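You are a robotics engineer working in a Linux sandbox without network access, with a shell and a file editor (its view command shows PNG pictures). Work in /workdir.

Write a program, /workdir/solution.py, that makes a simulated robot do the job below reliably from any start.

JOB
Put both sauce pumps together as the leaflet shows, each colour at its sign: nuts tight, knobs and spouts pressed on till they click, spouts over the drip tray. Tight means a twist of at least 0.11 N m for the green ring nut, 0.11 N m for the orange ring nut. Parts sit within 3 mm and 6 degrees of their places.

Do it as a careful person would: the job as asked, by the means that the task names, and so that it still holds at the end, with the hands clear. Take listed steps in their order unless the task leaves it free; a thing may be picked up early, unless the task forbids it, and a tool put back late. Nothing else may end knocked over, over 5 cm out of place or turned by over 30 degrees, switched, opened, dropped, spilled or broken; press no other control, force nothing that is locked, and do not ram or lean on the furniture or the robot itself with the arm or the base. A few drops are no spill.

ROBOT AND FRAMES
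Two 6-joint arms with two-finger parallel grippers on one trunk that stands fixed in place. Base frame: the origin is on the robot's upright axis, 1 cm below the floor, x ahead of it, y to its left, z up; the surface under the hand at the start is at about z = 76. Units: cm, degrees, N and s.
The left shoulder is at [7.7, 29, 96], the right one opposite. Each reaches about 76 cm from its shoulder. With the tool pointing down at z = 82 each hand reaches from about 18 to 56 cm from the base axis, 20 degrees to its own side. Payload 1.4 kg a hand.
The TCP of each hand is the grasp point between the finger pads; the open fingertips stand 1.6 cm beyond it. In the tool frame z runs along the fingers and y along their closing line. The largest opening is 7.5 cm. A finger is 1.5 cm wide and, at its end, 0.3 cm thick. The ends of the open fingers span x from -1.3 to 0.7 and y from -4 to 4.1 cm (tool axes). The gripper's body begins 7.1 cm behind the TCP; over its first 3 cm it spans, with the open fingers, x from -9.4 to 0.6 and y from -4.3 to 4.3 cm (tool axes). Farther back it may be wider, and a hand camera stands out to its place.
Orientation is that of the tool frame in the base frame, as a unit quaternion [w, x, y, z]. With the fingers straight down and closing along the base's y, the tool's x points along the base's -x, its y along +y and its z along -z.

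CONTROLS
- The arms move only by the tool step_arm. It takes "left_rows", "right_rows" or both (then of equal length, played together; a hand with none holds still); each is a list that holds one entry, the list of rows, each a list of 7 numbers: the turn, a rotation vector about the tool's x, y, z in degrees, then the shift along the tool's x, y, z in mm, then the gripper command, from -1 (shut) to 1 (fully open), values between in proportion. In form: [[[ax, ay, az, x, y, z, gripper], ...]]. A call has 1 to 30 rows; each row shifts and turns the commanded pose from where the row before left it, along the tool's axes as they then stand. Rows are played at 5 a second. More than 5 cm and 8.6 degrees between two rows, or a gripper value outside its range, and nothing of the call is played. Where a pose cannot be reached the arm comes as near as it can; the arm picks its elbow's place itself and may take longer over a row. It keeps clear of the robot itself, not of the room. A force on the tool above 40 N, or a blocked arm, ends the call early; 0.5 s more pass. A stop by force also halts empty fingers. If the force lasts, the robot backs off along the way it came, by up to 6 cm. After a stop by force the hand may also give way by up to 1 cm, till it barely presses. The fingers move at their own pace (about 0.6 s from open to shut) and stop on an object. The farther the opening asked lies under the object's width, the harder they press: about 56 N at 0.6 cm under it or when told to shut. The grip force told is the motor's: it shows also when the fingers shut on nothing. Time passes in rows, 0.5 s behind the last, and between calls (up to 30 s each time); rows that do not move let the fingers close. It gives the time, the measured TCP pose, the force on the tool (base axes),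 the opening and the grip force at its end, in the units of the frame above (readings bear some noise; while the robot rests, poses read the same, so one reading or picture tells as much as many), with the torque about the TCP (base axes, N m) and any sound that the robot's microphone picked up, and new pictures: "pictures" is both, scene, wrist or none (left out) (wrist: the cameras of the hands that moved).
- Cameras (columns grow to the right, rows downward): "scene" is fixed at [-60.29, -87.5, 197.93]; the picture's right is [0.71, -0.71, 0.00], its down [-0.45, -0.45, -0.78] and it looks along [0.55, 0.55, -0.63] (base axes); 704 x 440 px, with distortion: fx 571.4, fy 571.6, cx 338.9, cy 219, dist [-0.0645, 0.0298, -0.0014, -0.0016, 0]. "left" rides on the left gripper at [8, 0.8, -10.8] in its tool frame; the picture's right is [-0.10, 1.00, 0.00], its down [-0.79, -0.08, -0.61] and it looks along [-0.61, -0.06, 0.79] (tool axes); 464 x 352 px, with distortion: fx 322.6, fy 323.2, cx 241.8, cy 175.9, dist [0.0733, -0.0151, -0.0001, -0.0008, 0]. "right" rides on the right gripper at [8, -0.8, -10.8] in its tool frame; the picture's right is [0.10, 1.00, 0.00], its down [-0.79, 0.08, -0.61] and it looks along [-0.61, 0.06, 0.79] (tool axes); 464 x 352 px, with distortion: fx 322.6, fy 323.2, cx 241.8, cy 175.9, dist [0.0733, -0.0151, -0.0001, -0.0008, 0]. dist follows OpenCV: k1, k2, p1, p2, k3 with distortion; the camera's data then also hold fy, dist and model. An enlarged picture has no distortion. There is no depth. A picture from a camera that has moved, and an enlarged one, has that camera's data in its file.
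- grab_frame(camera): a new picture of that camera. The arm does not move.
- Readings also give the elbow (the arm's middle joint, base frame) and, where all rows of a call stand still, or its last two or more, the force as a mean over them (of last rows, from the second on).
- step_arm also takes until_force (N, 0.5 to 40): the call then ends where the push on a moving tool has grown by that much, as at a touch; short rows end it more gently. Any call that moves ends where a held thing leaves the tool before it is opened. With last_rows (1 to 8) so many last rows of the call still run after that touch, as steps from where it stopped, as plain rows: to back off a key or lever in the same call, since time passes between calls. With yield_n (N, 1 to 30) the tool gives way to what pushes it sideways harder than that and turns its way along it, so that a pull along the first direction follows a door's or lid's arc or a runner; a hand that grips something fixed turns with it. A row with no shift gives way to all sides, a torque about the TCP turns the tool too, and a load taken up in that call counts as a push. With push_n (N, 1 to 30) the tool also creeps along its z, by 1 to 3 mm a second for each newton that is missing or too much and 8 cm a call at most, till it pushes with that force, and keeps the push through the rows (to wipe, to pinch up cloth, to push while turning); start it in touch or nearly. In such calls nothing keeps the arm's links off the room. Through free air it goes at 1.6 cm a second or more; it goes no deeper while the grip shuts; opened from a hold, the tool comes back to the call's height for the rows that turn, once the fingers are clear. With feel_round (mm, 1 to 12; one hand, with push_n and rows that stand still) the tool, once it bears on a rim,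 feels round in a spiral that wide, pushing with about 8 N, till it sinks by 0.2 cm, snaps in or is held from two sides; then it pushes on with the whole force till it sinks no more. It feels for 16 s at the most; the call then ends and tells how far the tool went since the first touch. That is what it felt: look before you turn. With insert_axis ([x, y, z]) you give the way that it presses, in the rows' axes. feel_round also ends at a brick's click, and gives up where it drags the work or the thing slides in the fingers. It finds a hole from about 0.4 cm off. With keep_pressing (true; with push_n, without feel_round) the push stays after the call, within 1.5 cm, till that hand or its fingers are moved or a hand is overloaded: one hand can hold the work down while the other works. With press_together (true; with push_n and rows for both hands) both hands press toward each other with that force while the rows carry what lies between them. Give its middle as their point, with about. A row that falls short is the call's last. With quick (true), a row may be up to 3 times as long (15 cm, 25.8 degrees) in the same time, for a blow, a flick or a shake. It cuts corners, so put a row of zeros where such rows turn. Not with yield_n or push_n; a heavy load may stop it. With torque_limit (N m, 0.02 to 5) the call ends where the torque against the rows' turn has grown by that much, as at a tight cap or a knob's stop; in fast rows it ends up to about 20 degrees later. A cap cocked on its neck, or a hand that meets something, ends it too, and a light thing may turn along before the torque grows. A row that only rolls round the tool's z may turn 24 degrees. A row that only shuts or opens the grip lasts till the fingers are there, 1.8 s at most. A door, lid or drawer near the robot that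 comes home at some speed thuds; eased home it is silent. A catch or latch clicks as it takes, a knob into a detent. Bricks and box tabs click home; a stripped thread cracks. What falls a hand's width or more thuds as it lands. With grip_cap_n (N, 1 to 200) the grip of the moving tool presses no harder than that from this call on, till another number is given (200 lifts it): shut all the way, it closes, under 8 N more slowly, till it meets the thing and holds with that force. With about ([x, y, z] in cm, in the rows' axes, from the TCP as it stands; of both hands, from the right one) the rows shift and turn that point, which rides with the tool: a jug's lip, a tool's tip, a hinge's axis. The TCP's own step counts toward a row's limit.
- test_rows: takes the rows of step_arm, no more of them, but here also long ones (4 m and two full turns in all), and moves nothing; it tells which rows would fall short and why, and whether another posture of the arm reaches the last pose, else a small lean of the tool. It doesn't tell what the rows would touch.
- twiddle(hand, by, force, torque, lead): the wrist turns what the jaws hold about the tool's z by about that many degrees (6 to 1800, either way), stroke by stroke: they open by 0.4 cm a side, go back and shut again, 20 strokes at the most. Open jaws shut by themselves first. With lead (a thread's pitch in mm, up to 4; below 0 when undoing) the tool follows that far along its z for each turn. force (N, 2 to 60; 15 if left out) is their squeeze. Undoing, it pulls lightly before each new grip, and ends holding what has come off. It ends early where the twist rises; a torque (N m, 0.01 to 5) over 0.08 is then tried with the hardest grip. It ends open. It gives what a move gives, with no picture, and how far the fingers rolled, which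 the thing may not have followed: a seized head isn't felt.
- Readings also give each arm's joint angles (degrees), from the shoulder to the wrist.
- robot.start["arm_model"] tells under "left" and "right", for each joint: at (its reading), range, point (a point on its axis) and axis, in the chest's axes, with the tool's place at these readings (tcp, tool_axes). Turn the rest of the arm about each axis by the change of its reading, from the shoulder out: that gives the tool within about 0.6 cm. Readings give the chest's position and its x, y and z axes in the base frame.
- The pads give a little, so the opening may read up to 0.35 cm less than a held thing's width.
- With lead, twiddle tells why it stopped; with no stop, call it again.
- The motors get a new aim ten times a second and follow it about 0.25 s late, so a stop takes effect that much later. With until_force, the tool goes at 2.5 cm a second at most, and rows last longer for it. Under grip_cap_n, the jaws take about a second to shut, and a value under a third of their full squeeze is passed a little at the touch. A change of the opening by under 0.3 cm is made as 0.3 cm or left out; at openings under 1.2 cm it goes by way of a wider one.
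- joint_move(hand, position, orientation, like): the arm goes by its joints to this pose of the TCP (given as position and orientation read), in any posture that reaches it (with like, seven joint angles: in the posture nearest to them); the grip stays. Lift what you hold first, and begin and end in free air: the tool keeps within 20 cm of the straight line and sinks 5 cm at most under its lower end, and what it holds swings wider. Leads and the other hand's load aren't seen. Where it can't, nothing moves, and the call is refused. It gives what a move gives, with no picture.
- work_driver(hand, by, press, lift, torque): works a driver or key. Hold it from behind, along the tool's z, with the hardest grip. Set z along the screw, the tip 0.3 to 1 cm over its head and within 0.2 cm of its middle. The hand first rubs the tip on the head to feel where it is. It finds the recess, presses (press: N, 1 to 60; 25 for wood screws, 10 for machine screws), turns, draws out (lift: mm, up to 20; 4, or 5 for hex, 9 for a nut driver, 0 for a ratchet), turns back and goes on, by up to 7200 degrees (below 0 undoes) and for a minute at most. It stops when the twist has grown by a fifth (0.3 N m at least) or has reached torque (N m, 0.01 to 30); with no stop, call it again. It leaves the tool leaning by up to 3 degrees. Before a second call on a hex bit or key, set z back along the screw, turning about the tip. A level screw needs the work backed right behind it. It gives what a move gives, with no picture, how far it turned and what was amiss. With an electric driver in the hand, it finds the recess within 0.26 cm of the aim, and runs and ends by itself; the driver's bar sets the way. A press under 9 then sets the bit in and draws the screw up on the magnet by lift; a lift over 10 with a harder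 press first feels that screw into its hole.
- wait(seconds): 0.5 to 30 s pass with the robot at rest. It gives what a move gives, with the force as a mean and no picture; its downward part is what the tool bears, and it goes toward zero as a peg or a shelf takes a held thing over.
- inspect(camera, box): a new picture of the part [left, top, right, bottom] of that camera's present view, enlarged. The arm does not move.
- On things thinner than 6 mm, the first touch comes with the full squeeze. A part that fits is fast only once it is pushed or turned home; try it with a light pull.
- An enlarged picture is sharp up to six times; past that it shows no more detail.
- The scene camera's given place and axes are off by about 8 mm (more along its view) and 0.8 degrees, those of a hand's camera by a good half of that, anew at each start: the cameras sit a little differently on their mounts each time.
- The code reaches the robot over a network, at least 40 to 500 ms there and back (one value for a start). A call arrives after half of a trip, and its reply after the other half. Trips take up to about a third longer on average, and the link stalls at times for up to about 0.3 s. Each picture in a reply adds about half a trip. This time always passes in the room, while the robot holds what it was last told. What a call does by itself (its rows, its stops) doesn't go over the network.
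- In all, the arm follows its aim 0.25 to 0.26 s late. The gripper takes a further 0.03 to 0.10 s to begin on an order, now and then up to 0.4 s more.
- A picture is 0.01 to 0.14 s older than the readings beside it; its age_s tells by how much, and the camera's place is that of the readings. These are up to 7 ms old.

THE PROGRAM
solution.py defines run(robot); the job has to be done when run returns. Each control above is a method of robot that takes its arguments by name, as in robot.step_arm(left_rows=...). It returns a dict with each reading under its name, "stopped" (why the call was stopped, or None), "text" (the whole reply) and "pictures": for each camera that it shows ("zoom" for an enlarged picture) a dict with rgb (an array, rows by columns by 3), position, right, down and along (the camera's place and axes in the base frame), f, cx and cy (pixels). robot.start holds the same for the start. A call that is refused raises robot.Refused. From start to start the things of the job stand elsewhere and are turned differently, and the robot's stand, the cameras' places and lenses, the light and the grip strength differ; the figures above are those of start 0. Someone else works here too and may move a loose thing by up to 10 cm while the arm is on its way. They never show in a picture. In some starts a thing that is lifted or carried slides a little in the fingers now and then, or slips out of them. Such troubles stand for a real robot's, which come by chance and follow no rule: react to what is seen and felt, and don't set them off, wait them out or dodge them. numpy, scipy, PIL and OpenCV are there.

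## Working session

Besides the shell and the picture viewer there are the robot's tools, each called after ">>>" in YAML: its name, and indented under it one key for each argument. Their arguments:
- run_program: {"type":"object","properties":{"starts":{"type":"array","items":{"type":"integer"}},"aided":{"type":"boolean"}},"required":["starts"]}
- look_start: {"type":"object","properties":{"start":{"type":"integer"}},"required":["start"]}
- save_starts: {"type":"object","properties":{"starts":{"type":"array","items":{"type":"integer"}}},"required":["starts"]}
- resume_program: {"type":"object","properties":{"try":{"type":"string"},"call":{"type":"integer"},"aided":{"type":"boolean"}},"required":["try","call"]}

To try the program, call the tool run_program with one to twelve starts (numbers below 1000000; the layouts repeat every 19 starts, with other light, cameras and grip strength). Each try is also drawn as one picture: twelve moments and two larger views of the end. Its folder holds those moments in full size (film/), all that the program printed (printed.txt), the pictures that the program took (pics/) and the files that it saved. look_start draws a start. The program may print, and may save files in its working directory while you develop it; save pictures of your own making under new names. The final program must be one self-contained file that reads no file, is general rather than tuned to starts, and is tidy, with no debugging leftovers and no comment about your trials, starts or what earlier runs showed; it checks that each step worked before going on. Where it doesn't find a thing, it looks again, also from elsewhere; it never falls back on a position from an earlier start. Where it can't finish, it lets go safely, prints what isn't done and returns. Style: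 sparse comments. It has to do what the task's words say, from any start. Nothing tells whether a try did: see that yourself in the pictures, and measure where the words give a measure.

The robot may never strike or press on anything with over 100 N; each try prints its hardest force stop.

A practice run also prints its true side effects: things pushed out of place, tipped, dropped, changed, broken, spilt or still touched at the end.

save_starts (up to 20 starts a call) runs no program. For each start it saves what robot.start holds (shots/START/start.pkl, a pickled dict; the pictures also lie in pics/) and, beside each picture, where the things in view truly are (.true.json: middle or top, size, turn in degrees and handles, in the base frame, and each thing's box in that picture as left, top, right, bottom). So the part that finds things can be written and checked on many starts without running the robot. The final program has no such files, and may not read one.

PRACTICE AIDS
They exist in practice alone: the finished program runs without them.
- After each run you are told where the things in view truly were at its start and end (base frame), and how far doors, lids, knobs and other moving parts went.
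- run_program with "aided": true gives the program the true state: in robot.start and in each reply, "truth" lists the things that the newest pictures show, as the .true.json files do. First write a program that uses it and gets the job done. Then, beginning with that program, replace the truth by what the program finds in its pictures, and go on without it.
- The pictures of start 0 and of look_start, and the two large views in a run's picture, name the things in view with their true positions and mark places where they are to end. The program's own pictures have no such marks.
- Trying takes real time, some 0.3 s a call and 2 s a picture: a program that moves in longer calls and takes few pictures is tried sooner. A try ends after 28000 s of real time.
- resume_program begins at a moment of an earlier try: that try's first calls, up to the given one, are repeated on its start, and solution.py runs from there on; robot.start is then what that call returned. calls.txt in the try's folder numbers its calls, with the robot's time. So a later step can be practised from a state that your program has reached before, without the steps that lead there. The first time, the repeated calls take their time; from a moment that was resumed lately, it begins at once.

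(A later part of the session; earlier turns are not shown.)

```bash
cd /workdir && cat src/g_parts.py src/h_scene.py
```

```text
# ---------------------------------------------------------------- the parts

@dataclasses.dataclass
class Kind:
    name: str
    shape: object
    spot: tuple            # its usual place on the left tray
    pad: tuple             # where the finger pads take it
    width: float
    period: int            # degrees after which it looks the same; 0 if round
    mouth: tuple           # the part, and the point of it, that it meets first
    seat: tuple            # the part, and the point of it, where its foot ends up
    loose: tuple = (0.03, 0.03, 0.3, 1.5)    # its play in the seat
    recess: float = 0.0    # how far above its foot it meets the mouth
    release: float = 0.0   # height above the seat at which it is let go
    accuracy: float = 0.08
    squeeze: float = 30.0


KINDS = [
    Kind("jar", jar_shape, (12, -4.8), (-2.5, 0, 6.6), 5.6, 180, ("pocket", 0, 4.6), ("pocket", 0, 0.85),
         loose=(0.13, 0.03, 0.2, 1)),
    Kind("lid", lid_shape, (12, 5.7), (-0.8, 0, 1.5), 5.8, 360, ("jar", 0, 8.5), ("jar", 0, 7.78),
         loose=(0.12, 0.03, 0.2, 1)),
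    Kind("barrel", barrel_shape, (0, -6.8), (0, 0, 9.4), 3.0, 90, ("lid", HOLE_X, 1.5), ("lid", HOLE_X, -6.35)),
    Kind("ball", ball_shape, (-9, -7.3), (0, 0, 1.15), 1.6, 0, ("barrel", 0, 9.7), ("barrel", 0, 0.6),
         release=9.45, accuracy=0.15, squeeze=15),
    Kind("spring", spring_shape, (-9, -1.8), (0, 0, 3.3), 2.2, 0, ("barrel", 0, 9.7), ("barrel", 0, 2.3),
         release=5.8, squeeze=15),
    Kind("piston", piston_shape, (0, 0), (0, 0, 6.6), 1.0, 0, ("barrel", 0, 9.7), ("barrel", 0, 6.35),
         loose=(0.05, 0.1, 5, 1), release=0.2),
    Kind("nut", nut_shape, (-9, 9.7), (0, 0, 1.25), 3.95, 0, ("piston", 0, 8.5), ("barrel", 0, 8.53),
         recess=1.3, release=0.95),
    Kind("collar", collar_shape, (-9, 3.7), (0, 0, 1.25), 2.2, 0, ("piston", 0, 8.5), ("nut", 0, 1.7),
         loose=(0.07, 0.03, 0.3, 1), release=0.1),
    Kind("knob", knob_shape, (-3.5, 5.2), (0, 0, 1.3), 3.4, 0, ("piston", 0, 8.5), ("piston", 0, 7.3),
         release=0.4, squeeze=55),
    Kind("spout", spout_shape, (2.5, 10.4), (0, 0, 4.4), 1.16, 360, ("lid", SOCKET_X, 2.8), ("lid", SOCKET_X, 1.5),
         loose=(0.03, 0.03, 0.5, 3), release=0.4, squeeze=55),
]


class Part(Frame):
    def __init__(self, pump, kind):
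        spot = shift(kind.spot[0], pump.arm.side * kind.spot[1])
        super().__init__(pump.arm.world, f"{pump.name} {kind.name}", pump.tray, spot, play(0.15, 0.02, 0.3, 1.5),
                         kind.shape(pump.colour))
        self.pump, self.kind, self.arm = pump, kind, pump.arm
        self.height, self.spin, self.home = self.shape.cloud[:, 2].max(), 0, shift(kind.seat[1], 0, kind.seat[2])
        self.lost = kind.name == "ball"

    def set_down(self, T, sigma):
        self.put(self.world.table, inv(self.world.table.T) @ T, sigma, pose(R=T[:3, :3].T))
        self.lost = False

    def points(self):
        return apply(self.pose(), self.shape.cloud)

    def base(self):
        return self.pump.parts[self.kind.seat[0]]

    def seat(self):
        return self.base().pose() @ self.home

    def rattle(self):
        self.T = nudged(self.home, 0.6 * between(self.home, self.T))
        self.world.fade(self.at, 0.6, 0.8 * play(*self.kind.loose))

    def rise(self):
        return apply(inv(self.seat()), self.pose()[:3, 3])[2]

    def on_way(self, height):
        """Straight over the mouth till it has entered, then toward the seat."""
        x, y, depth = apply(inv(self.seat()), self.mouth())
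        share = np.clip(height / max(depth - self.kind.recess - 0.6, 0.3), 0, 1)
        return self.seat() @ shift(x * share, y * share, height) @ turn(Z, self.spin)

    def miss(self):
        return norm(self.pose()[:3, 3] - self.on_way(self.rise())[:3, 3])

    def mouth(self):
        name, x, z = self.kind.mouth
        return apply(self.pump.parts[name].pose(), (x, 0, z))


class Pump:
    def __init__(self, name, colour, arm, layout, station):
        self.name, self.colour, self.arm = name, colour, arm
        place = shift(-2.5, 22.5 * arm.side, 0.5)
        self.tray = Frame(arm.world, name + " tray", layout, place, play(2, 0.02, 0.05, 4), tray_shape(arm.side))
        self.tray.lost = True
        self.parts = {kind.name: Part(self, kind) for kind in KINDS}
        self.parts["pocket"] = Frame(arm.world, name + " pocket", station, shift(POCKET_X, POCKET_Y * arm.side), play())


# ---------------------------------------------------------------- finding things

SEEN = 0.3
JUST_FOUND = play(0.3, 0.1, 0.3, 4)


def disc(centre, radius, step):
    offsets = np.mgrid[-radius:radius:step, -radius:radius:step].reshape(2, -1).T
    return centre[:2] + offsets[norm(offsets) < radius]


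class Scene:
    def __init__(self, robot):
        self.world = World()
        self.arms = [Arm(robot, self.world, hand) for hand in SIDE]
        self.arms[0].partner, self.arms[1].partner = self.arms[::-1]
        layout = Frame(self.world, "layout", self.world.table, shift(44, 3), play(10, 0, 0, 7))
        self.station = Frame(self.world, "station", layout, shift(), play(2, 0, 0, 3), station_shape())
        self.stand = Frame(self.world, "leaflet stand", layout, shift(), play(), stand_shape())
        self.station.lost = True
        self.pumps = [Pump("green", GREEN, self.arms[0], layout, self.station),
                      Pump("orange", ORANGE, self.arms[1], layout, self.station)]
        self.parts = [pump.parts[kind.name] for kind in KINDS for pump in self.pumps]

    def fit(self, picture, group=None, change=None):
        others = [thing for thing in self.world.things() if not thing.rests_on(picture.camera.parent)]
        return self.world.fit([picture], [thing for thing in others if group and not thing.rests_on(group)], change)

    def look(self, arm, points=None, group=None):
        fit = self.fit(arm.picture(points), group)
        self.world.accept(fit)
        return fit

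    def sees(self, arm, part, border=2.5):
        fit = self.fit(arm.picture(part.points(), border))
        if fit.proof(part) > SEEN:
            self.world.accept(fit)
        return fit.proof(part) > SEEN

    def face(self, arm, target, swing=0, lean=5, distance=32, row=0.42):
        arm.travel(arm.viewpoint(target, distance, arm.heading(target) + arm.side * swing, lean, row))

    def sight_fingers(self, arm, tray):
        """Finds how the camera sits on its hand, from the fingertips seen against the tray."""
        skip = [thing for thing in self.world.things() if thing.parent is not arm.tool]
        arm.opening, arm.sighted = 5.0, True
        for x, swing in ((-6, 0), (-8, 25), (-3, -25)):
            self.face(arm, apply(tray.pose(), (x, 0, 0)), swing, 0, 30, 0.85)
            picture, changes = arm.picture(), np.zeros((25, len(self.world.P)))
            changes[:, arm.camera.at][:, :2] = list(itertools.product(np.linspace(-0.8, 0.8, 5), repeat=2))
            fit = max((self.world.fit([picture], skip, change, 0.3) for change in changes), key=lambda f: f.score(arm.tool))
            if fit.score(arm.tool) > 0.4:
                self.world.accept(fit)
                return
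        raise Trouble(f"the {arm.hand} camera does not show its fingertips")

    def spot(self, arm, thing, radius):
        """Looks for a tray or the station when the camera's own place is still in doubt."""
        picture, T, was_lost = arm.picture(), thing.pose(), thing.lost
        thing.lost = False
        xy = disc(T[:3, 3], radius, radius / 28)
        turns = [turn(Z, yaw_of(T) + angle) for angle in range(-16, 17, 4)]
        guesses = self.world.sightings(picture, thing, np.c_[xy, np.full(len(xy), T[2, 3])], turns, radius / 28, 4)
        fits = [self.fit(picture, thing, self.world.guess(picture, thing, guess)) for _, guess in guesses]
        scores = [fit.score(thing) for fit in fits]
        if max(scores) < 0.45:
            thing.lost = was_lost
            return False
        self.world.accept(fits[np.argmax(scores)])
        return True

    def find(self, arm, thing, radius):
        for x, y, swing in ((-2, 0, 0), (-9, 8, 10), (-9, -8, -10), (7, 0, 20), (-2, 0, -25)):
            self.face(arm, apply(thing.pose(), (x, y, 2)), swing, distance=36)
            if self.spot(arm, thing, radius):
                return
        raise Trouble(f"the {thing.name} was not found")

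    def survey(self):
        for arm in self.arms:
            arm.opening = 1.5
            arm.move(tool_pose((27, arm.side * 27, 104), 0, 12))
        for pump in self.pumps:
            arm, tray, outlines = pump.arm, pump.tray, []
            arm.gauge_friction()
            self.find(arm, tray, 24)
            self.sight_fingers(arm, tray)
            arm.opening = FULL_OPENING
            for x, swing, lean in ((0, 0, 0), (-4, 35, 10), (8, 0, 20), (-4, -30, 5)):
                self.face(arm, apply(tray.pose(), (x, 0, 2)), swing, lean)
                outlines += self.look(arm, group=tray).outlines
            for part in self.parts:
                if part.parent is tray:
                    part.lost = np.median([o.support for o in outlines if o.thing is part] or [0]) < SEEN
            self.find(arm, self.station, 10)
            self.park(arm)
        for part in sorted(self.parts, key=lambda part: -part.height):
            if part.lost:
                self.seek(part)

    def seek(self, part):
        """Searches round where a part was last known to be."""
        arm, last, tried = part.arm, part.pose(), []
        part.lost, arm.opening = True, FULL_OPENING
        self.park(arm.partner)
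        tour = ((0, -2, 0), (0, -2, 35), (-2, -12, 0), (12, -2, -20), (0, 10, -20), (-10, 0, 20), (22, 0, 25), (22, -4, -25))
        for reach, (x, y, swing) in itertools.product((20, 40), tour):
            self.face(arm, self.world.floor(last[None, :2, 3] + [x, arm.side * y])[0], swing, 5, 36, 0.55)
            picture = arm.picture()
            self.world.accept(self.fit(picture))
            for T in self.candidates(arm, picture, part, disc(last[:3, 3], reach, 0.25)):
                if sum(norm(between(T, earlier)) < 0.6 for earlier in tried) < 2:
                    tried.append(T)
                    part.set_down(T, JUST_FOUND)
                    if self.sees(arm, part):
                        return
                    part.lost = True
        raise Trouble(f"the {part.name} was not found")

    def candidates(self, arm, picture, part, xy):
        """The poses at which a picture may show a lost part, the likeliest first."""
        places, found = self.world.floor(xy), []
        places = places[picture.holds(picture.project(apply(inv(picture.camera.pose()), places + part.height / 2 * Z)))]
        turns = [turn(Z, angle) for angle in range(0, part.kind.period or 1, 6)]
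        part.lost = False
        for _, T in self.world.sightings(picture, part, places, turns, 0.25, 5) if len(places) else ():
            part.set_down(T, JUST_FOUND)
            fit = self.fit(picture)
            found.append((fit.proof(part), part.locate(fit.change, {})[0]))
        part.lost = True
        return [T for score, T in sorted(found, key=lambda entry: -entry[0]) if score > 0.8 * SEEN]

    def park(self, arm):
        x, y = self.station.pose()[:2, 3]
        T = tool_pose((max(26, x - 16), 0.5 * y + arm.side * 34, 103), 0, 12)
        if norm(between(arm.goal(), T)) > 3:
            arm.travel(T)

    def stand_by(self, arm, target):
        """Takes a hand out of the other's way, to where it sees the work from the side."""
        arm.opening = FULL_OPENING
        arm.travel(arm.viewpoint(target, 39, yaw_of(self.station.pose()) - 68 * arm.side, 25, 0.9))

    def follow_station(self, arm):
        """Looks whether the station still stands where it did, and finds it anew if not."""
        fit = self.fit(arm.picture())
        if fit.score(self.station) > 0.5:
            self.world.accept(fit)
            return True
        before = self.station.pose()
        self.station.loosen(play(5, 0, 0, 10))
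        if not self.spot(arm, self.station, 12):
            self.park(arm.partner)
            self.find(arm, self.station, 14)
            return False
        return norm(between(before, self.station.pose())) < 1
```

```bash
cd /workdir && cat src/i_job.py
```

```text
# ---------------------------------------------------------------- the job

Plan = collections.namedtuple("Plan", "cost arm pick spin")
IN_GRIP = np.r_[0.06, 0.03, 0.06, np.radians([0.7, 1.0, 1.0])]
PITCH, TIGHT = 0.3, 0.35
SLID = np.r_[0.5, 0.05, 0.5, np.radians([1.5, 10, 3])]


class Job(Scene):
    def plans(self, arm, part):
        """The ways within reach to take a part so that it can also be put in its place."""
        kind, T, seat = part.kind, part.pose(), part.seat()
        point, rise = apply(T, kind.pad), part.mouth()[2] - seat[2, 3] + 2
        yaws = yaw_of(T) + np.arange(0, 360, 180 if kind.period > 90 else 15)
        for yaw, lean in itertools.product(yaws, range(-10, 56, 5)):
            pick = tool_pose(point, yaw, lean) @ inv(PAD)
            swing = wrap(yaw - arm.heading(point))
            if abs(swing) > 110 or arm.margin(pick) < 1:
                continue
            for spin in range(0, 360, kind.period or 15):
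                swing_there = wrap(yaw - yaw_of(T) + spin + yaw_of(seat) - arm.heading(seat[:3, 3]))
                if abs(swing_there) < (110 if kind.period else 50):
                    place = seat @ turn(Z, spin) @ inv(T) @ pick
                    margin = min(map(arm.margin, (pick, raised(pick, 8), raised(place, kind.release), raised(place, rise))))
                    cost = abs(lean - 15) + (abs(swing) + abs(swing_there)) / 5 + 2 * max(0, 15 - margin)
                    if margin > 1:
                        yield Plan(cost + 45 * (arm is not part.arm), arm, pick, spin)

    def plan(self, part):
        plans = sorted((plan for arm in self.arms for plan in self.plans(arm, part)), key=lambda plan: plan.cost)
        hands = [thing for thing in self.world.things() if any(thing.rests_on(arm.tool) for arm in self.arms)]
        cloud = part.arm.obstacles(hands + [part])

        @functools.cache
        def room(i):
            _, arm, pick, spin = plans[i]
            place = raised(part.seat(), part.kind.release) @ turn(Z, spin) @ inv(part.pose()) @ pick
            return min(arm.room(raised(T, up), cloud, part.kind.width + 1.6) for T in (pick, place) for up in (0, 3))

        for gap, i in itertools.product((0.2, 0.0), range(min(len(plans), 400))):
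            if room(i) > gap:
                return plans[i]
        raise Trouble(f"no way to take the {part.name}")

    def confirm(self, arm, part):
        part.loosen(play(0.05, 0, 0, 0.5), pose(R=part.pose()[:3, :3].T))
        if not self.sees(arm, part, 3.5):
            part.lost = True
            raise Trouble(f"the {part.name} is not where it was")

    def fetch(self, part):
        _, arm, pick, part.spin = self.plan(part)
        grasp, hover = inv(part.pose()) @ pick, part.points()[:, 2].max() - (pick @ PAD)[2, 3] + 1.8
        self.park(arm.partner)
        arm.opening = min(part.kind.width + 3.0, FULL_OPENING)
        arm.travel(raised(pick, hover + 1.5))
        self.confirm(arm, part)
        arm.opening = min(part.kind.width + 1.6, FULL_OPENING)
        arm.settle(raised(part.pose() @ grasp, hover), 0.2)
        self.confirm(arm, part)
        arm.move(part.pose() @ grasp, 0.45)
        if norm((arm.tool.pose() - arm.goal())[:3, 3]) > 0.6:
            raise Trouble(f"the {arm.hand} hand met something at the {part.name}")
        arm.grip(0, part.kind.squeeze)
        held = inv(arm.tool.pose()) @ part.pose()
        held = shift(y=-apply(held, part.kind.pad)[1]) @ held
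        part.put(arm.tool, held, IN_GRIP, inv(held) @ PAD)
        self.check_grip(arm, part)
        arm.move(raised(arm.goal(), 3.5), 0.6)
        return arm

    def check_grip(self, arm, part):
        if not -0.55 < arm.width - part.kind.width < 0.3:
            raise Trouble(f"the {part.name} is not in the {arm.hand} hand")

    def carrying(self, part, height):
        """The tool's pose that holds a part at some height on the way to its seat."""
        return part.on_way(height) @ inv(part.T)

    def bring(self, arm, part):
        """Carries a part to over its place, if it can be done at a height that clears all of the station."""
        for _ in range(3):
            cloud, seat = arm.obstacles(), part.seat()[2, 3]
            top = max(apply(t.pose(), t.shape.cloud)[:, 2].max() for t in self.world.things() if t.rests_on(self.station))
            poses = [self.carrying(part, z - seat) for z in np.linspace(top + 1.5, part.mouth()[2] + 1.2, 6)]
            arm.travel(next((T for T in poses if arm.margin(T) > 4 and arm.room(T, cloud) > 1), poses[-1]))
            self.check_grip(arm, part)
            self.stand_by(arm.partner, part.mouth())
            if self.follow_station(arm.partner):
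                return
            self.park(arm.partner)

    def sight(self, arm, part):
        """Both hands look closely at a part and the mouth that it is to enter."""
        points = np.vstack([part.points(), part.mouth() + ring(2, -1.5, 4)])
        pictures = [hand.picture(points[points[:, 2] > part.mouth()[2] - 4]) for hand in (arm, arm.partner)]
        fit = self.world.fit(pictures)
        if part.parent is arm.tool and fit.score(part) < 0.6:
            part.loosen(SLID, inv(part.T) @ PAD)
            slid = self.world.fit(pictures)
            fit = slid if slid.score(part) > fit.score(part) + 0.15 else fit
        self.world.accept(fit)
        return fit

    def jostled(self, pump):
        self.station.loosen(play(0.08, 0, 0, 0.4))
        for part in self.parts:
            if part.pump is pump and part.rests_on(self.station):
                part.rattle()

    def work_in(self, arm, part, goal):
        """Lowers a part, then presses lightly and rubs ever more widely, till it has sunk to a height over its seat."""
        arm.move(self.carrying(part, goal - 0.4), 0.3, free=False)
        for radius in (0, 0.2, 0.35, 0.5):
            if part.rise() < goal:
                break
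            T = self.carrying(part, part.rise() - 0.6)
            arm.bear(T, (T @ part.T)[:3, 3], 1.8, radius, 6 * radius * bool(part.kind.period))
        return part.rise() < goal

    def lower(self, arm, part, depth):
        kind = part.kind
        stages = [depth - kind.recess - 0.5, kind.release + 0.15]
        entered = all(self.work_in(arm, part, goal) for goal in stages if goal >= stages[1])
        return entered and (kind.name not in ("knob", "spout") or self.press(arm, part))

    def insert(self, arm, part):
        kind, depth = part.kind, part.mouth()[2] - part.seat()[2, 3]
        self.jostled(part.pump)
        self.sight(arm, part)
        for attempt in range(4):
            for _ in range(3):
                arm.settle(self.carrying(part, depth + 0.5), kind.accuracy, part.T[:3, 3])
                self.check_grip(arm, part)
                self.sight(arm, part)
                if part.miss() < 1.3 * kind.accuracy:
                    break
            if self.lower(arm, part, depth):
                return
            part.loosen(IN_GRIP, inv(part.T) @ PAD)
            self.jostled(part.pump)
            self.sight(arm, part)
            arm.move(self.carrying(part, depth + 1), 0.5, free=False)
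        raise Trouble(f"the {part.name} does not go in")

    def stroke(self, arm, nut, grasp):
        """The angles, in the order of tightening, through which the hand can swing round the nut."""
        cloud = arm.obstacles(nut.pump.parts.values())

        def free(angle):
            poses = [nut.seat() @ shift(z=rise) @ turn(Z, angle) @ grasp for rise in (0, 1)]
            return all(arm.margin(T) > 3 and arm.apart(T) > 20 and arm.room(T, cloud, 5.2, False) > 0.6 for T in poses)

        first, last = (len(list(itertools.takewhile(free, way * np.arange(6, 80, 6)))) for way in (1, -1))
        if first + last < 3:
            raise Trouble(f"no room to turn the {nut.name}")
        return 6 * np.arange(first, -last - 1, -1)

    def screw(self, arm, nut):
        """Turns the nut down stroke by stroke, with a grip light enough to slip before anything is strained."""
        self.park(arm.partner)
        grasp, rise = turn(Z, nut.spin) @ inv(nut.T), nut.rise()
        angles = self.stroke(arm, nut, grasp)

        def hand(angle, height):
            return nut.seat() @ shift(z=height) @ turn(Z, angle) @ grasp

        angle = 0
        for _ in range(2000 // np.ptp(angles)):
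            arm.grip(nut.kind.width + 1.3)
            arm.follow([hand(a, rise) for a in range(angle, angles[0] + 1, 6)])
            self.jostled(nut.pump)
            nut.put(nut.base(), nut.home @ shift(z=rise), play(0.04, 0.12, 1, 1))
            self.look(arm, apply(nut.seat(), ring(3, 0, 6)))
            rise = nut.rise()
            arm.move(hand(angles[0], rise))
            arm.grip(0, 24)
            self.check_grip(arm, nut)
            height = (inv(nut.seat()) @ arm.tool.pose() @ inv(grasp))[2, 3]
            for some in np.array_split(angles[1:], len(angles) - 1 if rise < 0.25 else len(angles) // 8 + 1):
                sunk, angle = PITCH * (angles[0] - some) / 360, some[-1]
                path = [hand(a, height - 0.1 - down) for a, down in zip(some, sunk)]
                arm.run([arm.tool.joints(T) for T in path], False, [arm.strain(T, nut.seat()[:3, 3], 2.5) for T in path])
                if arm.torque[2] > TIGHT:
                    break
            tight, rise = arm.torque[2] > TIGHT, max(rise - sunk[-1], 0)
            arm.move(hand(angle + 2 * tight, height - sunk[-1]), free=False)
            if tight and rise < 0.3:
                return
        raise Trouble(f"the {nut.name} does not get tight")

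    def press(self, arm, part):
        """Pushes a part down ever harder, till it clicks, and eases off."""
        T = self.carrying(part, 0)
        foot = (T @ part.T)[:3, 3]
        for force in range(4, 44, 2):
            arm.bear(T, foot, force)
            clicked = "snap" in arm.reply["text"] or "click" in arm.reply["text"]
            if clicked or norm(arm.force) > 33:
                break
        arm.run([arm.tool.joints(T)] * 8, False, np.outer(np.linspace(1, 0, 8), arm.strain(T, foot, force)))
        return clicked

    def let_go(self, arm, part):
        self.check_grip(arm, part)
        arm.grip(part.kind.width + 1.2)
        self.jostled(part.pump)
        part.put(part.base(), part.home, play(*part.kind.loose) + play(z=0.15))
        part.spin = 0
        arm.move(raised(arm.goal(), max(part.mouth()[2], part.points()[:, 2].max()) - (arm.goal() @ PAD)[2, 3] + 3), 0.6)

    def check_seat(self, arm, part):
        if part.kind.name not in ("ball", "spring"):
            points = part.points()
            fit = self.world.fit([hand.picture(points[points[:, 2] > points[:, 2].max() - 5], 2.5) for hand in self.arms])
            self.world.accept(fit)
            if fit.proof(part) < SEEN or abs(part.rise()) > 0.27:
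                raise Trouble(f"the {part.name} is not in its place")

    def attempt(self, part):
        if part.lost:
            self.seek(part)
        arm = next((arm for arm in self.arms if part.parent is arm.tool), None) or self.fetch(part)
        self.bring(arm, part)
        self.insert(arm, part)
        if part.kind.name == "nut":
            self.screw(arm, part)
        self.let_go(arm, part)
        self.check_seat(arm, part)

    def install(self, part):
        for left in range(3, -1, -1):
            try:
                return self.attempt(part)
            except Trouble as trouble:
                print(f"Trouble: {trouble}.")
                if not left or not part.lost:
                    raise
```

```bash
cd /workdir && cat src/a_geometry.py src/c_kin.py src/d_vision.py
```

```text
"""Puts both sauce pumps together, guided by the two hand cameras."""
import collections
import copy
import dataclasses
import functools
import itertools

import cv2
import numpy as np
from scipy.spatial import ConvexHull
from scipy.spatial.transform import Rotation

X, Y, Z = np.eye(3)
SIDE = {"left": 1, "right": -1}
ANY, SHINY, GREY, BROWN, GREEN, ORANGE = range(6)
CHROMA = np.array([[np.nan, np.nan], [np.nan, np.nan], [0.08, -0.13], [0.33, -0.38], [-0.55, -0.7], [0.72, -0.7]])


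# ---------------------------------------------------------------- poses (4 x 4, cm)

def norm(v):
    return np.linalg.norm(v, axis=-1)


def unit(v):
    v = np.asarray(v, float)
    return v / np.maximum(norm(v), 1e-9)[..., None]


def pose(p=(0, 0, 0), R=None):
    T = np.eye(4)
    T[:3, 3] = p
    if R is not None:
        T[:3, :3] = R
    return T


def shift(x=0.0, y=0.0, z=0.0):
    return pose((x, y, z))


def exp_rot(w):
    return cv2.Rodrigues(np.array(w, float))[0]


def log_rot(R):
    return Rotation.from_matrix(R).as_rotvec()


def turn(axis, degrees):
    return pose(R=exp_rot(np.radians(degrees) * axis))


def inv(T):
    return pose(-T[:3, :3].T @ T[:3, 3], T[:3, :3].T)


def apply(T, points):
    return np.asarray(points, float) @ T[:3, :3].T + T[:3, 3]


def nudged(T, d):
    """T shifted by d[:3] and turned by d[3:] (radians), in its own axes."""
    return T @ pose(d[:3], exp_rot(d[3:]))


def between(A, B):
    D = inv(A) @ B
    return np.r_[D[:3, 3], log_rot(D[:3, :3])]


def adjoint(T):
    R = T[:3, :3]
    return np.block([[R, np.cross(T[:3, 3], R.T).T], [np.zeros((3, 3)), R]])


def play(xy=0.0, z=0.0, tilt=0.0, yaw=0.0):
    """Standard deviations of a pose."""
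    return np.r_[xy, xy, z, np.radians([tilt, tilt, yaw])]


def yaw_of(T):
    return np.degrees(np.arctan2(T[1, 0], T[0, 0]))


def tilt_of(T):
    return np.degrees(np.arccos(np.clip(T[2, 2], -1, 1)))


def wrap(angle, period=360.0):
    return (angle + period / 2) % period - period / 2


def ring(r, z, n, x=0.0, y=0.0):
    a = 2 * np.pi * (np.arange(n) + 0.5) / n
    return np.c_[x + r * np.cos(a), y + r * np.sin(a), np.full(n, z)]


def corners(x0, x1, y0, y1, z):
    return np.array([[x0, y0, z], [x1, y0, z], [x1, y1, z], [x0, y1, z]], float)


# ---------------------------------------------------------------- shapes

class Solid:
    """A convex body, kept as the planes of its faces."""

    def __init__(self, points, material=ANY):
        self.points, self.material = np.array(points, float), material
        hull = ConvexHull(self.points)
        low, high = self.points.min(0), self.points.max(0)
        bounds = np.r_[np.c_[np.eye(3), -high], np.c_[-np.eye(3), low]]
        self.planes = np.unique(np.r_[hull.equations, bounds].round(5), axis=0)
        self.faces = self.points[hull.simplices]
        self.centre, self.radius = (low + high) / 2, norm(high - low) / 2

    def distance(self, points):
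        return (points @ self.planes[:, :3].T + self.planes[:, 3]).max(-1)

    def depth(self, eye, rays, grow):
        """How far each ray goes before it meets the body."""
        depth = np.full(len(rays), np.inf)
        way = self.centre - eye
        near = way @ way - (rays @ way) ** 2 < (self.radius + grow) ** 2
        if near.any():
            rate = rays[near] @ self.planes[:, :3].T + 1e-12
            t = (grow[near, None] - self.planes[:, :3] @ eye - self.planes[:, 3]) / rate
            enter, leave = np.where(rate < 0, t, 0).max(1), np.where(rate > 0, t, np.inf).min(1)
            depth[near] = np.where((enter > 3) & (enter < leave), enter, np.inf)
        return depth

    def surface(self, step):
        for a, b, c in self.faces:
            n = int(max(norm(b - a), norm(c - a)) / step) + 1
            i, j = np.nonzero(np.add.outer(range(n + 1), range(n + 1)) <= n)
            yield a + np.outer(i / n, b - a) + np.outer(j / n, c - a)


class Shape:
    """Edges to match in pictures, and solids for hiding and clearance.

    What is added takes on the present material, slack (how ill defined an edge
    is, in cm) and shade (1 where it is brighter inside the edge, -1 darker)."""

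    def __init__(self, material=ANY, spacing=0.15):
        self.material, self.spacing, self.slack, self.shade = material, spacing, 0.02, 0
        self.samples, self.solids, self.curves = np.zeros((0, 12)), [], 0
        self.fringe, self.floors, self.wiry = 0.0, [], False

    def cloud(self):
        points = np.vstack([patch for solid in self.solids for patch in solid.surface(0.7)])
        return points[np.unique(points // 0.5, axis=0, return_index=True)[1]]

    def add(self, points, along, radius=0.0, slope=0.0, side=0.0):
        rows = np.zeros((len(points), 12))
        rows[:, :3], rows[:, 3:6], rows[:, 6], rows[:, 7] = points, unit(along), radius, slope
        rows[:, 8:] = side, self.curves, self.slack, self.shade
        self.samples = np.r_[self.samples, rows]
        self.curves += 1

    def spread(self, a, b, trim):
        a, b = np.array(a, float), np.array(b, float)
        end = unit(b - a) * trim
        return np.linspace(a + end, b - end, max(2, int(norm(b - a) / self.spacing)))

    def line(self, a, b, trim=0.15):
        self.add(self.spread(a, b, trim), np.subtract(b, a))

    def frame(self, x0, x1, y0, y1, z, trim=0.15):
        c = corners(x0, x1, y0, y1, z)
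        for i in range(4):
            self.line(c[i - 1], c[i], trim)

    def posts(self, x0, x1, y0, y1, z0, z1, trim=0.12):
        for a, b in zip(corners(x0, x1, y0, y1, z0), corners(x0, x1, y0, y1, z1)):
            self.line(a, b, trim)

    def circle(self, r, z, x=0.0, y=0.0):
        n = max(24, int(2 * np.pi * r / 0.15))
        self.add(ring(r, z, n, x, y), np.cross(Z, ring(1, 0, n)))

    def hole(self, r, z, x=0.0):
        self.shade = -1
        self.circle(r, z, x)
        self.shade = 0

    def limbs(self, centres, along, radius, slope=0.0):
        for side in (1, -1):
            self.add(centres, along, radius, slope, side)

    def body(self, *points):
        self.solids.append(Solid(np.vstack(points), self.material))

    def box(self, x0, x1, y0, y1, z0, z1):
        self.body(corners(x0, x1, y0, y1, z0), corners(x0, x1, y0, y1, z1))

    def floor(self, x0, x1, y0, y1, z0, z1):
        self.box(x0, x1, y0, y1, z0, z1)
        self.floors.append(((x0, y0), (x1, y1), z1))

    def walls(self, x0, x1, y0, y1, z0, z1, thick, short=0.0):
        self.box(x0, x0 + thick, y0 + short, y1 - short, z0, z1)
        self.box(x1 - thick, x1, y0 + short, y1 - short, z0, z1)
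        self.box(x0 + short, x1 - short, y0, y0 + thick, z0, z1)
        self.box(x0 + short, x1 - short, y1 - thick, y1, z0, z1)

    def cone(self, r0, z0, r1, z1, x=0.0, y=0.0, outline=True):
        self.body(ring(r0, z0, 16, x, y), ring(r1, z1, 16, x, y))
        if outline:
            centres = self.spread((x, y, z0), (x, y, z1), 0.1)
            self.limbs(centres, Z, np.interp(centres[:, 2], [z0, z1], [r0, r1]), (r0 - r1) / (z1 - z0))

    def cylinder(self, r, z0, z1, x=0.0, y=0.0, outline=True):
        self.cone(r, z0, r, z1, x, y, outline)

    def edges(self, eye):
        """Points, tangents and a mask of the edges that exist as seen from eye."""
        s = self.samples
        points, along, radius, slope, side = s[:, :3], s[:, 3:6], s[:, 6:7], s[:, 7:8], s[:, 8:9]
        height = ((eye - points) * along).sum(1, keepdims=True)
        out = eye - points - height * along
        cos = (radius - slope * height) / np.maximum(norm(out), 1e-6)[:, None]
        real = np.abs(cos[:, 0]) < 0.98
        cos = np.clip(cos, -1, 1)
        normal = cos * unit(out) + side * np.sqrt(1 - cos ** 2) * np.cross(along, unit(out))
        return points + radius * normal, unit(along - slope * normal), real


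class Sphere(Shape):
    def __init__(self, radius):
        super().__init__()
        self.radius = radius
        self.circle(radius, 0)
        for self.material, levels in ((ANY, (-80, -40, 0, 40)), (SHINY, (40, 60, 80))):
            self.body(*[ring(radius * np.cos(a), radius * (1 + np.sin(a)), 8) for a in np.radians(levels)])

    def edges(self, eye):
        view = eye - self.radius * Z
        sin = self.radius / norm(view)
        u = unit(np.cross(view, [0.3, 0.9, -0.3]))
        axes = np.array([u, np.cross(unit(view), u), unit(view)])
        points = self.radius * (Z + sin * unit(view)) + np.sqrt(1 - sin ** 2) * self.samples[:, :3] @ axes
        return points, self.samples[:, 3:6] @ axes, np.ones(len(points), bool)


# ---------------------------------------------------------------- arm kinematics

UPPER_ARM, FOREARM, WRIST, SHOULDER_OUT = 26.4, (24.5, 6.0), 7.4, 2.0
FLANGE = pose((16.63, 0, -4.4), [[0, 0, 1], [0, 1, 0], [-1, 0, 0]])
JOINT_AXES = np.array([Z, Y, Y, Y, Z, X])
LINKS = np.array([[0, 0, 0], [SHOULDER_OUT, 0, 0], [0, 0, UPPER_ARM], [FOREARM[0], 0, FOREARM[1]], [WRIST, 0, 0], [0, 0, 0]])
JOINT_RANGE = np.radians([[-120, 120], [-80, 112], [-68, 80], [-88, 88], [-80, 80], [-118, 118]])
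FINGERS_DOWN = turn(Y, 180)
HAND_BALLS = np.array([[x, side * y, z, radius] for side in (1, -1) for x, y, z, radius in (
    (7.8, 0.4, -12.4, 2.4), (0, 3.7, -0.5, 2.2), (-7.5, 4, -6.5, 3.4), (-0.9, 3.9, -5.3, 3.7))])


def tool_pose(p, yaw, lean):
    """The tool at p, its fingers leaning forward from straight down."""
    return pose(p) @ turn(Z, yaw) @ turn(Y, -lean) @ FINGERS_DOWN


class Kinematics:
    def __init__(self, start, hand):
        points = np.array(start["arm_model"][hand]["point"])
        self.shoulder = np.r_[points[0, :2], points[1, 2]] + np.round(start["chest position"], 1)

    def frames(self, q):
        frames = [pose(self.shoulder)]
        for link, axis, angle in zip(LINKS, JOINT_AXES, q):
            frames.append(frames[-1] @ pose(link, exp_rot(axis * angle)))
        return frames[1:]

    def tool(self, q):
        return self.frames(q)[-1] @ FLANGE

    def jacobian(self, q, T):
        """How a frame T that rides on the hand moves, in its own axes, with each joint."""
        frames = np.array(self.frames(q))
        axes = np.einsum("nij,nj->ni", frames[:, :3, :3], JOINT_AXES)
        return np.c_[np.cross(axes, T[:3, 3] - frames[:, :3, 3]) @ T[:3, :3], axes @ T[:3, :3]].T

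    def joints(self, T):
        """Joint angles for a tool pose; out of reach, the arm comes out stretched."""
        W = T @ inv(FLANGE)
        x, y, z = W[:3, 3] - self.shoulder
        heading = np.arctan2(y, x)
        M = exp_rot(-heading * Z) @ W[:3, :3]
        pitch = np.arctan2(-M[2, 0], M[0, 0])
        r, z = np.hypot(x, y) - SHOULDER_OUT - WRIST * np.cos(pitch), z + WRIST * np.sin(pitch)
        fore = np.hypot(*FOREARM)
        bend = np.arccos(np.clip((r * r + z * z - UPPER_ARM ** 2 - fore ** 2) / (2 * UPPER_ARM * fore), -1, 1))
        shoulder = np.arctan2(r, z) - np.arctan2(fore * np.sin(bend), UPPER_ARM + fore * np.cos(bend))
        elbow = bend - np.arctan2(*FOREARM)
        return np.array([heading, shoulder, elbow, pitch - shoulder - elbow,
                         np.arcsin(np.clip(M[1, 0], -1, 1)), np.arctan2(-M[1, 2], M[1, 1])])

    def margin(self, q):
        """Degrees left to the nearest end of a joint's useful range, or to the robot's own stand."""
        x, y, z = (apply(self.tool(q), HAND_BALLS[:, :3]) - self.shoulder).T
        stand, post = np.c_[x - 8, z + 10.4], np.c_[np.hypot(x, y) - 3, z - 6.8]
        gap = (norm(np.maximum([stand, post], 0)) - HAND_BALLS[:, 3]).min()
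        return min(6 * (gap - 1), np.degrees(np.minimum(q - JOINT_RANGE[:, 0], JOINT_RANGE[:, 1] - q).min()))


# ---------------------------------------------------------------- pictures

def blur(image, sigma):
    return cv2.GaussianBlur(image.astype(np.float32), (0, 0), sigma)


def pixels_at(image, where):
    return cv2.remap(image, where.astype(np.float32), None, cv2.INTER_LINEAR)


class Picture:
    def __init__(self, data, camera, skip=()):
        self.camera, self.skip, self.f, self.centre = camera, skip, data["f"], np.array([data["cx"], data["cy"]])
        rgb = blur(np.asarray(data["rgb"]), 0.8)
        self.size = np.array(rgb.shape[1::-1])
        self.whiteness = np.log(rgb.min(-1) + 20)
        self.chroma = np.log((rgb[..., ::2] + 8) / (rgb[..., 1:2] + 8))
        mixed = rgb @ np.float32([[0.33, 0.9, 0.3], [0.34, -0.9, 0.3], [0.33, 0, -0.6]])
        self.brightness = mixed[..., 0] + 30
        level = 32 * blur(self.brightness, 8)[..., None]
        self.gx, self.gy = cv2.Scharr(mixed, -1, 1, 0) / level, cv2.Scharr(mixed, -1, 0, 1) / level
        self.grain = max(0.005, 2 * np.percentile(norm(self.gx), 30))

    def project(self, points):
        return points[..., :2] / np.maximum(points[..., 2:], 0.1) * self.f + self.centre

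    def rays(self, pixels):
        return unit(np.c_[(pixels - self.centre) / self.f, np.ones(len(pixels))])

    def holds(self, pixels):
        return ((pixels > 4) & (pixels < self.size - 5)).all(-1)

    def crossings(self, pixel, normal, sigma, materials, shade):
        """The likeliest edges along each normal: their offsets and how well they suit."""
        reach = int(2.5 * sigma.max()) + 3
        steps = np.arange(-reach, reach + 1)
        line = pixel[:, None] + steps[:, None] * normal[:, None]
        tangent = normal[:, None, ::-1] * [-1, 1]
        gx, gy = (sum(pixels_at(g, line + k * tangent) for k in (-1.5, 0, 1.5)) / 3 for g in (self.gx, self.gy))
        nx, ny = np.float32(normal.T[:, :, None, None])
        across = gx * nx + gy * ny
        strength, askew = norm(across), norm(gy * nx - gx * ny)[:, 1:-1]
        before, here, after = strength[:, :-2], strength[:, 1:-1], strength[:, 2:]
        quality = ((here > before) & (here >= after) & (askew < 0.5 * here)) * np.sqrt(np.clip((here - self.grain) / 0.04, 0, 1))
        quality *= np.where(shade[:, None] * across[:, 1:-1, 0] < 0, 0.2, 1)

        seen = [pixels_at(self.chroma, line[:, 1:-1] + k * normal[:, None]) for k in (-2.5, 2.5)]
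        due = CHROMA[materials][:, :, None]
        contrast = norm(due[1] - due[0])
        step = norm(seen[1] - seen[0] - 0.8 * (due[1] - due[0])) / (0.18 + np.where(contrast, 0.3 * contrast, 0.6 * norm(due[0])))
        misfit = sum(np.nan_to_num(m) ** 2 for m in (step, norm(seen[0] - due[0]) / 0.45, norm(seen[1] - due[1]) / 0.45))
        quality *= np.exp(-misfit / 2)

        offset = steps[1:-1] + np.clip(0.5 * (before - after) / (before - 2 * here + after - 1e-9), -0.5, 0.5)
        best = np.argsort(-quality * np.exp(-(offset / sigma[:, None]) ** 2 / 4), axis=1)[:, :5]
        return np.take_along_axis(offset, best, 1), np.take_along_axis(quality, best, 1)

    def coils(self, scale):
        """The same view, with edges only round the patches that are crossed by fine wires."""
        def filtered(image, operation, height, width):
            return cv2.morphologyEx(image, operation, np.ones((max(3, int(height * scale) | 1), int(width * scale) | 1), np.uint8))

        fine = np.log(filtered(self.brightness, cv2.MORPH_CLOSE, 0.45, 0) / filtered(self.brightness, cv2.MORPH_OPEN, 0.45, 0))
        patches = np.clip((fine - 0.025 - 1.5 * np.percentile(fine, 30)) / 0.08, 0, 1)
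        patches = blur(filtered(filtered(patches, cv2.MORPH_CLOSE, 0.55, 0.1), cv2.MORPH_OPEN, 0.55, 0.25), 1)
        view = copy.copy(self)
        view.gx, view.gy = (cv2.Scharr(np.dstack([patches] * 3), -1, *order) / 220 for order in ((1, 0), (0, 1)))
        return view

    def glitters(self, outline):
        """Whether polished metal shows inside an outline."""
        mask = cv2.fillConvexPoly(np.zeros(self.whiteness.shape, np.uint8), cv2.convexHull(np.int32(outline)), 1) > 0
        white, chroma = self.whiteness[mask], self.chroma[mask]
        usual, bright = np.percentile(white, [40, 96])
        return bright - usual > 0.25 and norm(chroma[white >= bright].mean(0)) < 0.25

    def evidence(self, tolerance):
        """Maps of how much each pixel speaks for each material, then for edges of eight directions."""
        maps = [blur(np.nan_to_num(np.exp(-(norm(self.chroma - c) / 0.3) ** 2)), tolerance) for c in CHROMA]
        glints = np.clip(4 * (self.whiteness - blur(self.whiteness, 4)), 0, 1) * maps[GREY]
        maps[SHINY] = blur(cv2.dilate(glints, np.ones((7, 7))), tolerance)
        for a in np.arange(8) * np.pi / 8:
            edge = norm(self.gx * np.cos(a) + self.gy * np.sin(a)) - 1.5 * norm(self.gy * np.cos(a) - self.gx * np.sin(a))
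            edge = np.clip((edge - self.grain) / 0.03, 0, 1)
            maps.append(np.hypot(1, 0.8 * tolerance) * (blur(edge, tolerance) - 0.7 * blur(edge, 4 * tolerance + 3)))
        return np.array(maps)
```

```bash
cd /workdir && cat src/e_world.py
```

```text
# ---------------------------------------------------------------- where things are

@dataclasses.dataclass
class Fit:
    change: np.ndarray
    P: np.ndarray
    outlines: list

    def score(self, thing):
        """The share of the edges of a thing and its load that were found."""
        group = [o for o in self.outlines if o.thing.rests_on(thing)]
        return sum(o.support * len(o.pixel) for o in group) / (sum(len(o.pixel) for o in group) + 20)

    def proof(self, thing, unseen=0.0):
        return max((o.proof() for o in self.outlines if o.thing is thing), default=unseen)


class Frame:
    """A pose relative to its parent; its error takes six entries of the world's state."""

    def __init__(self, world, name, parent, T, sigma, shape=None):
        self.world, self.name, self.shape, self.at = world, name, shape, world.reserve()
        self.lost = False
        world.frames.append(self)
        self.put(parent, T, sigma)

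    def put(self, parent, T, sigma, about=np.eye(4)):
        self.parent, self.T = parent, T
        self.world.fade(self.at, 0, sigma, about)

    def loosen(self, sigma, about=np.eye(4)):
        self.world.fade(self.at, 1, sigma, about)

    def pose(self):
        return self.parent.pose() @ self.T if self.parent else self.T

    def known(self):
        return not self.lost and (not self.parent or self.parent.known())

    def rests_on(self, other):
        return self is other or bool(self.parent) and self.parent.rests_on(other)

    def locate(self, change, known):
        """The pose after a change of the state, and how it moves with the state."""
        if self not in known:
            T = nudged(self.T, change[self.at])
            base, H = self.parent.locate(change, known) if self.parent else (np.eye(4), np.zeros((6, len(change))))
            H = adjoint(inv(T)) @ H
            H[:, self.at] += np.eye(6)
            known[self] = base @ T, H
        return known[self]

    def correct(self, change):
        self.T = nudged(self.T, change[self.at])


class Tool(Frame):
    """The true hand: the joints as read, plus a lasting bias and a drift with posture, less the backlash."""

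    def __init__(self, world, name, kinematics, q):
        super().__init__(world, name, None, None, np.radians([2.0] * 6), hand_shape())
        self.kinematics, self.q, self.q_seen, self.way = kinematics, q, np.zeros(6), np.ones(6)
        self.bias, self.drift, self.backlash = np.zeros((3, 6))
        self.drift_at, self.backlash_at = world.reserve(), world.reserve()
        world.fade(self.backlash_at, 0, np.radians([0.15] * 6))

    def links(self):
        return self.q - self.way * self.backlash

    def pose(self):
        return self.kinematics.tool(self.links() + self.bias + self.drift)

    def joints(self, T):
        return self.kinematics.joints(T) - self.bias - self.drift

    def locate(self, change, known):
        if self not in known:
            q = self.links() + self.bias + self.drift + change[self.at] + change[self.drift_at] - self.way * change[self.backlash_at]
            T, H = self.kinematics.tool(q), np.zeros((6, len(change)))
            J = self.kinematics.jacobian(q, T)
            H[:, self.at], H[:, self.drift_at], H[:, self.backlash_at] = J, J, -J * self.way
            known[self] = T, H
        return known[self]

    def correct(self, change):
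        self.bias, self.drift = self.bias + change[self.at], self.drift + change[self.drift_at]
        self.backlash = self.backlash + change[self.backlash_at]

    def wander(self):
        travel = norm(self.q - self.q_seen)
        if travel > 0.001:
            keep = np.exp(-travel - 0.03)
            self.world.fade(self.drift_at, keep, np.radians([0.3] * 6) * np.sqrt(1 - keep ** 2))
            self.drift, self.q_seen = keep * self.drift, self.q


class Outline:
    """The edges of one thing as they should appear in a picture."""

    def __init__(self, thing, picture, known, chosen=None):
        (C, H_camera), (T, H_thing) = picture.camera.locate(None, known), thing.locate(None, known)
        M = inv(C) @ T
        self.thing, self.picture, self.H = thing, picture, H_thing - adjoint(inv(M)) @ H_camera
        points, along, real = thing.shape.edges(inv(M)[:3, 3])
        if chosen is None:
            pixel = picture.project(apply(M, points))
            chosen = np.flatnonzero(real & picture.holds(pixel))
            cell = pixel[chosen] // 3 @ [1, 500] + 250000 * thing.shape.samples[chosen, 9]
            chosen = chosen[np.unique(cell, return_index=True)[1]]
        points, along = points[chosen], along[chosen] @ M[:3, :3].T
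        seen = apply(M, points)
        flat, scale = seen[:, :2] / seen[:, 2:], picture.f / seen[:, 2]
        self.chosen, self.pixel, self.range = chosen, picture.project(seen), norm(seen)
        self.normal = unit(along[:, :2] - flat * along[:, 2:])[:, ::-1] * [1, -1]
        push = np.c_[self.normal, -(self.normal * flat).sum(1)] * scale[:, None] @ M[:3, :3]
        self.J = np.c_[push, np.cross(points, push)]
        curve, slack, self.shade = thing.shape.samples[chosen, 9:].T
        self.floor = np.hypot(0.6, slack * scale)
        self.curves = np.unique(curve)[:, None] == curve

    def match(self, materials, P, looseness):
        picture = self.picture.coils(self.picture.f / self.range.mean()) if self.thing.shape.wiry else self.picture
        spread = np.sqrt(np.abs((self.J @ (self.H @ P @ self.H.T) * self.J).sum(1)))
        self.spread = np.minimum(spread, np.minimum(20, 0.8 * picture.f / self.range))
        sigma = np.hypot(self.floor, looseness * self.spread)
        materials[1, self.shade < 0] = ANY
        self.offsets, self.quality = picture.crossings(self.pixel, self.normal, sigma, materials, self.shade)

    def weigh(self, change, looseness):
        """What the matched edges tell of the thing's pose before the camera, as information."""
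        sigma = np.hypot(self.floor, looseness * self.spread)
        miss = self.offsets - (self.J @ (self.H @ change))[:, None]
        likely = self.quality * np.exp(-(miss / sigma[:, None]) ** 2 / 3)
        total = likely.sum(1) + 1e-9
        trust = self.trust = total / (total + 0.1)
        self.support = trust.sum() / (len(trust) + 4)
        weight = trust / sigma ** 2 * np.clip(5 * self.support - 0.8, 1e-6, 1)
        rows = np.c_[self.J, (likely * miss).sum(1) / total]
        # the points of one curve share most of their error
        shared = self.curves @ (weight[:, None] * rows)
        firmness = self.curves @ weight + 2 * self.curves.sum(1) / (self.curves @ sigma ** 2)
        A = rows.T @ (weight[:, None] * rows) - shared.T @ (shared / firmness[:, None])
        A = np.linalg.solve(np.eye(6) + A[:6, :6] * play(0.008, 0.008, 0.08, 0.08) ** 2, A[:6])
        return self.H.T @ A[:, :6] @ self.H, self.H.T @ A[:, 6]

    def proof(self):
        """The share of the edges that were found, along the direction in which it is least."""
        if isinstance(self.thing.shape, Sphere) and not self.picture.glitters(self.pixel):
            return 0.0
        a = np.arange(8) * np.pi / 8
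        facing = (self.normal @ [np.cos(a), np.sin(a)]) ** 4
        return ((self.trust @ facing + 8 * self.support) / (facing.sum(0) + 8)).min()


class World:
    """A Kalman filter over the poses of all things and the errors of both arms and cameras."""

    def __init__(self):
        self.frames, self.P = [], np.zeros((0, 0))
        self.table = Frame(self, "table", None, shift(z=75.5), play(z=1.5))

    def reserve(self):
        self.P = np.pad(self.P, (0, 6))
        return slice(len(self.P) - 6, len(self.P))

    def fade(self, at, keep, sigma, about=np.eye(4)):
        self.P[at] *= keep
        self.P[:, at] *= keep
        self.P[at, at] += adjoint(about) * sigma ** 2 @ adjoint(about).T

    def things(self):
        return [frame for frame in self.frames if frame.shape and frame.known()]

    def locate(self, change=None):
        known = {}
        for frame in self.frames:
            frame.locate(np.zeros(len(self.P)) if change is None else change, known)
        return known

    def cast(self, known, things, eye, rays, owners=-1):
        """Depth, material and index of the first of things that each ray meets."""
        depth, material, index = np.full(len(rays), np.inf), np.full(len(rays), ANY), np.full(len(rays), -1)
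        for i, thing in enumerate(things):
            T = known[thing][0]
            local = apply(inv(T), eye), rays @ T[:3, :3], np.full(len(rays), thing.shape.fringe) * (owners != i)
            for solid in thing.shape.solids:
                reach = solid.depth(*local)
                nearer = reach < depth
                depth[nearer], material[nearer], index[nearer] = reach[nearer], solid.material, i
        return depth, material, index

    def outlines(self, picture, known, things):
        """Each thing's unhidden edges, with the materials to either side of them."""
        C = known[picture.camera][0]
        drafts = [Outline(thing, picture, known) for thing in things]
        owner = np.concatenate([np.full(len(o.pixel), i) for i, o in enumerate(drafts)])
        far = np.concatenate([o.range for o in drafts])
        pixels = np.vstack([o.pixel + k * o.normal for k in (0, -2.5, 2.5) for o in drafts])
        hits = self.cast(known, things, C[:3, 3], picture.rays(pixels) @ C[:3, :3].T, np.tile(owner, 3))
        depth, material, index = (a.reshape(3, -1) for a in hits)
        shown = (depth[0] > far - 0.15) & ((index == owner) | (depth > far - 1)).all(0)
        for i, draft in enumerate(drafts):
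            keep = shown[owner == i]
            if keep.sum() > 5:
                yield Outline(draft.thing, picture, known, draft.chosen[keep]), material[1:, shown & (owner == i)]

    def fit(self, pictures, skip=(), change=None, width=1.0):
        """Moves the state until the edges lie on those of the pictures, matching ever more narrowly."""
        change = np.zeros(len(self.P)) if change is None else change
        for step in range(12):
            looseness = width * 0.68 ** step
            if step % 4 == 0:
                matched_at, known, outlines = change, self.locate(change), []
                for picture in pictures:
                    for outline, materials in self.outlines(picture, known, self.things()):
                        if outline.thing not in [*skip, *picture.skip]:
                            outline.match(materials, self.P, looseness)
                            outlines.append(outline)
            A, b = np.zeros_like(self.P), np.zeros(len(self.P))
            for outline in outlines:
                more = outline.weigh(change - matched_at, looseness)
                A, b = A + more[0], b + more[1]
            P = np.linalg.solve(np.eye(len(A)) + self.P @ A, self.P)
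            change = P @ (b + A @ change)
        return Fit(change, (P + P.T) / 2, outlines)

    def accept(self, fit):
        self.P = fit.P
        for frame in self.frames:
            frame.correct(fit.change)

    def floor(self, xy):
        """The points on which a thing would stand at these places."""
        points = np.c_[xy, np.full(len(xy), self.table.T[2, 3])]
        for thing in self.things():
            for low, high, height in thing.shape.floors:
                local = apply(inv(thing.pose()), points)[:, :2]
                points[((local > low) & (local < high)).all(1), 2] = thing.pose()[2, 3] + height
        return points

    def sightings(self, picture, thing, places, turns, step, count):
        """The poses, of those given, at which a thing and its load best explain the picture."""
        known, things = self.locate(), self.things()
        group = [other for other in things if other.rests_on(thing)]
        C, T = known[picture.camera][0], known[thing][0]
        ray = C[:3, :3] @ picture.rays(picture.size[None] * [0.5, 0.3])[0]
        distance = (np.median(places[:, 2]) - C[2, 3]) / min(ray[2], -0.3)
        middle = C[:3, 3] + distance * ray

        width, height = picture.size // 4
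        coarse = picture.rays(4.0 * np.mgrid[:width, :height].T.reshape(-1, 2) + 1.5) @ C[:3, :3].T
        depth = self.cast(known, [other for other in things if other not in group], C[:3, 3], coarse)[0]
        hits = C[:3, 3] + coarse * np.minimum(depth, 999)[:, None]
        covered = np.isfinite(depth) & (hits[:, 2] > self.floor(hits[:, :2])[:, 2] + 0.4)
        maps = picture.evidence(max(1.0, 0.6 * step * picture.f / distance))
        maps[:, cv2.resize(np.uint8(covered).reshape(height, width), tuple(picture.size)) > 0] = 0.1
        maps[:, [0, -1]] = maps[:, :, [0, -1]] = 0.1

        scores, random = [], np.random.default_rng(0)
        for R in turns:
            trial = {**known, **{f: (pose(middle) @ R @ inv(T) @ known[f][0], known[f][1]) for f in group}}
            points, layers, number = [], [], max(25, 100 // len(group))
            for outline, _ in self.outlines(picture, trial, group):
                some = random.permutation(len(outline.pixel))[:number]
                direction = np.round(np.arctan2(*outline.normal[some, ::-1].T) * 8 / np.pi).astype(int) % 8
                rays = unit(apply(trial[outline.thing][0], random.choice(outline.thing.shape.cloud, len(some))) - C[:3, 3])
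                depth, material, _ = self.cast(trial, group, C[:3, 3], rays)
                points += [picture.rays(outline.pixel[some]) * outline.range[some, None], rays @ C[:3, :3] * depth[:, None]]
                layers += [len(CHROMA) + direction, material]
            points, layers = np.vstack(points), np.concatenate(layers)
            moved = np.float32(points[layers != ANY]) + np.float32((places - middle) @ C[:3, :3])[:, None]
            u, v = np.clip(picture.project(moved) + 0.5, 0, picture.size - 1).astype(int).T
            scores.append(maps[layers[layers != ANY, None], v, u].mean(0))
        scores, best = np.array(scores), []
        for _ in range(count):
            i, j = np.unravel_index(scores.argmax(), scores.shape)
            best.append((scores[i, j], pose(places[j]) @ turns[i]))
            alike = [norm(log_rot(R[:3, :3].T @ turns[i][:3, :3])) < 0.6 for R in turns]
            scores[np.outer(alike, norm(places - places[j]) < 0.8 + step)] = -1
        return best

    def guess(self, picture, thing, T):
        """The likeliest change of the state that makes a thing appear at T."""
        H = Outline(thing, picture, self.locate()).H
        noise = np.diag(play(0.2, 0.2, 10, 0.5) ** 2)
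        return self.P @ H.T @ np.linalg.solve(H @ self.P @ H.T + noise, between(thing.pose(), T))
```

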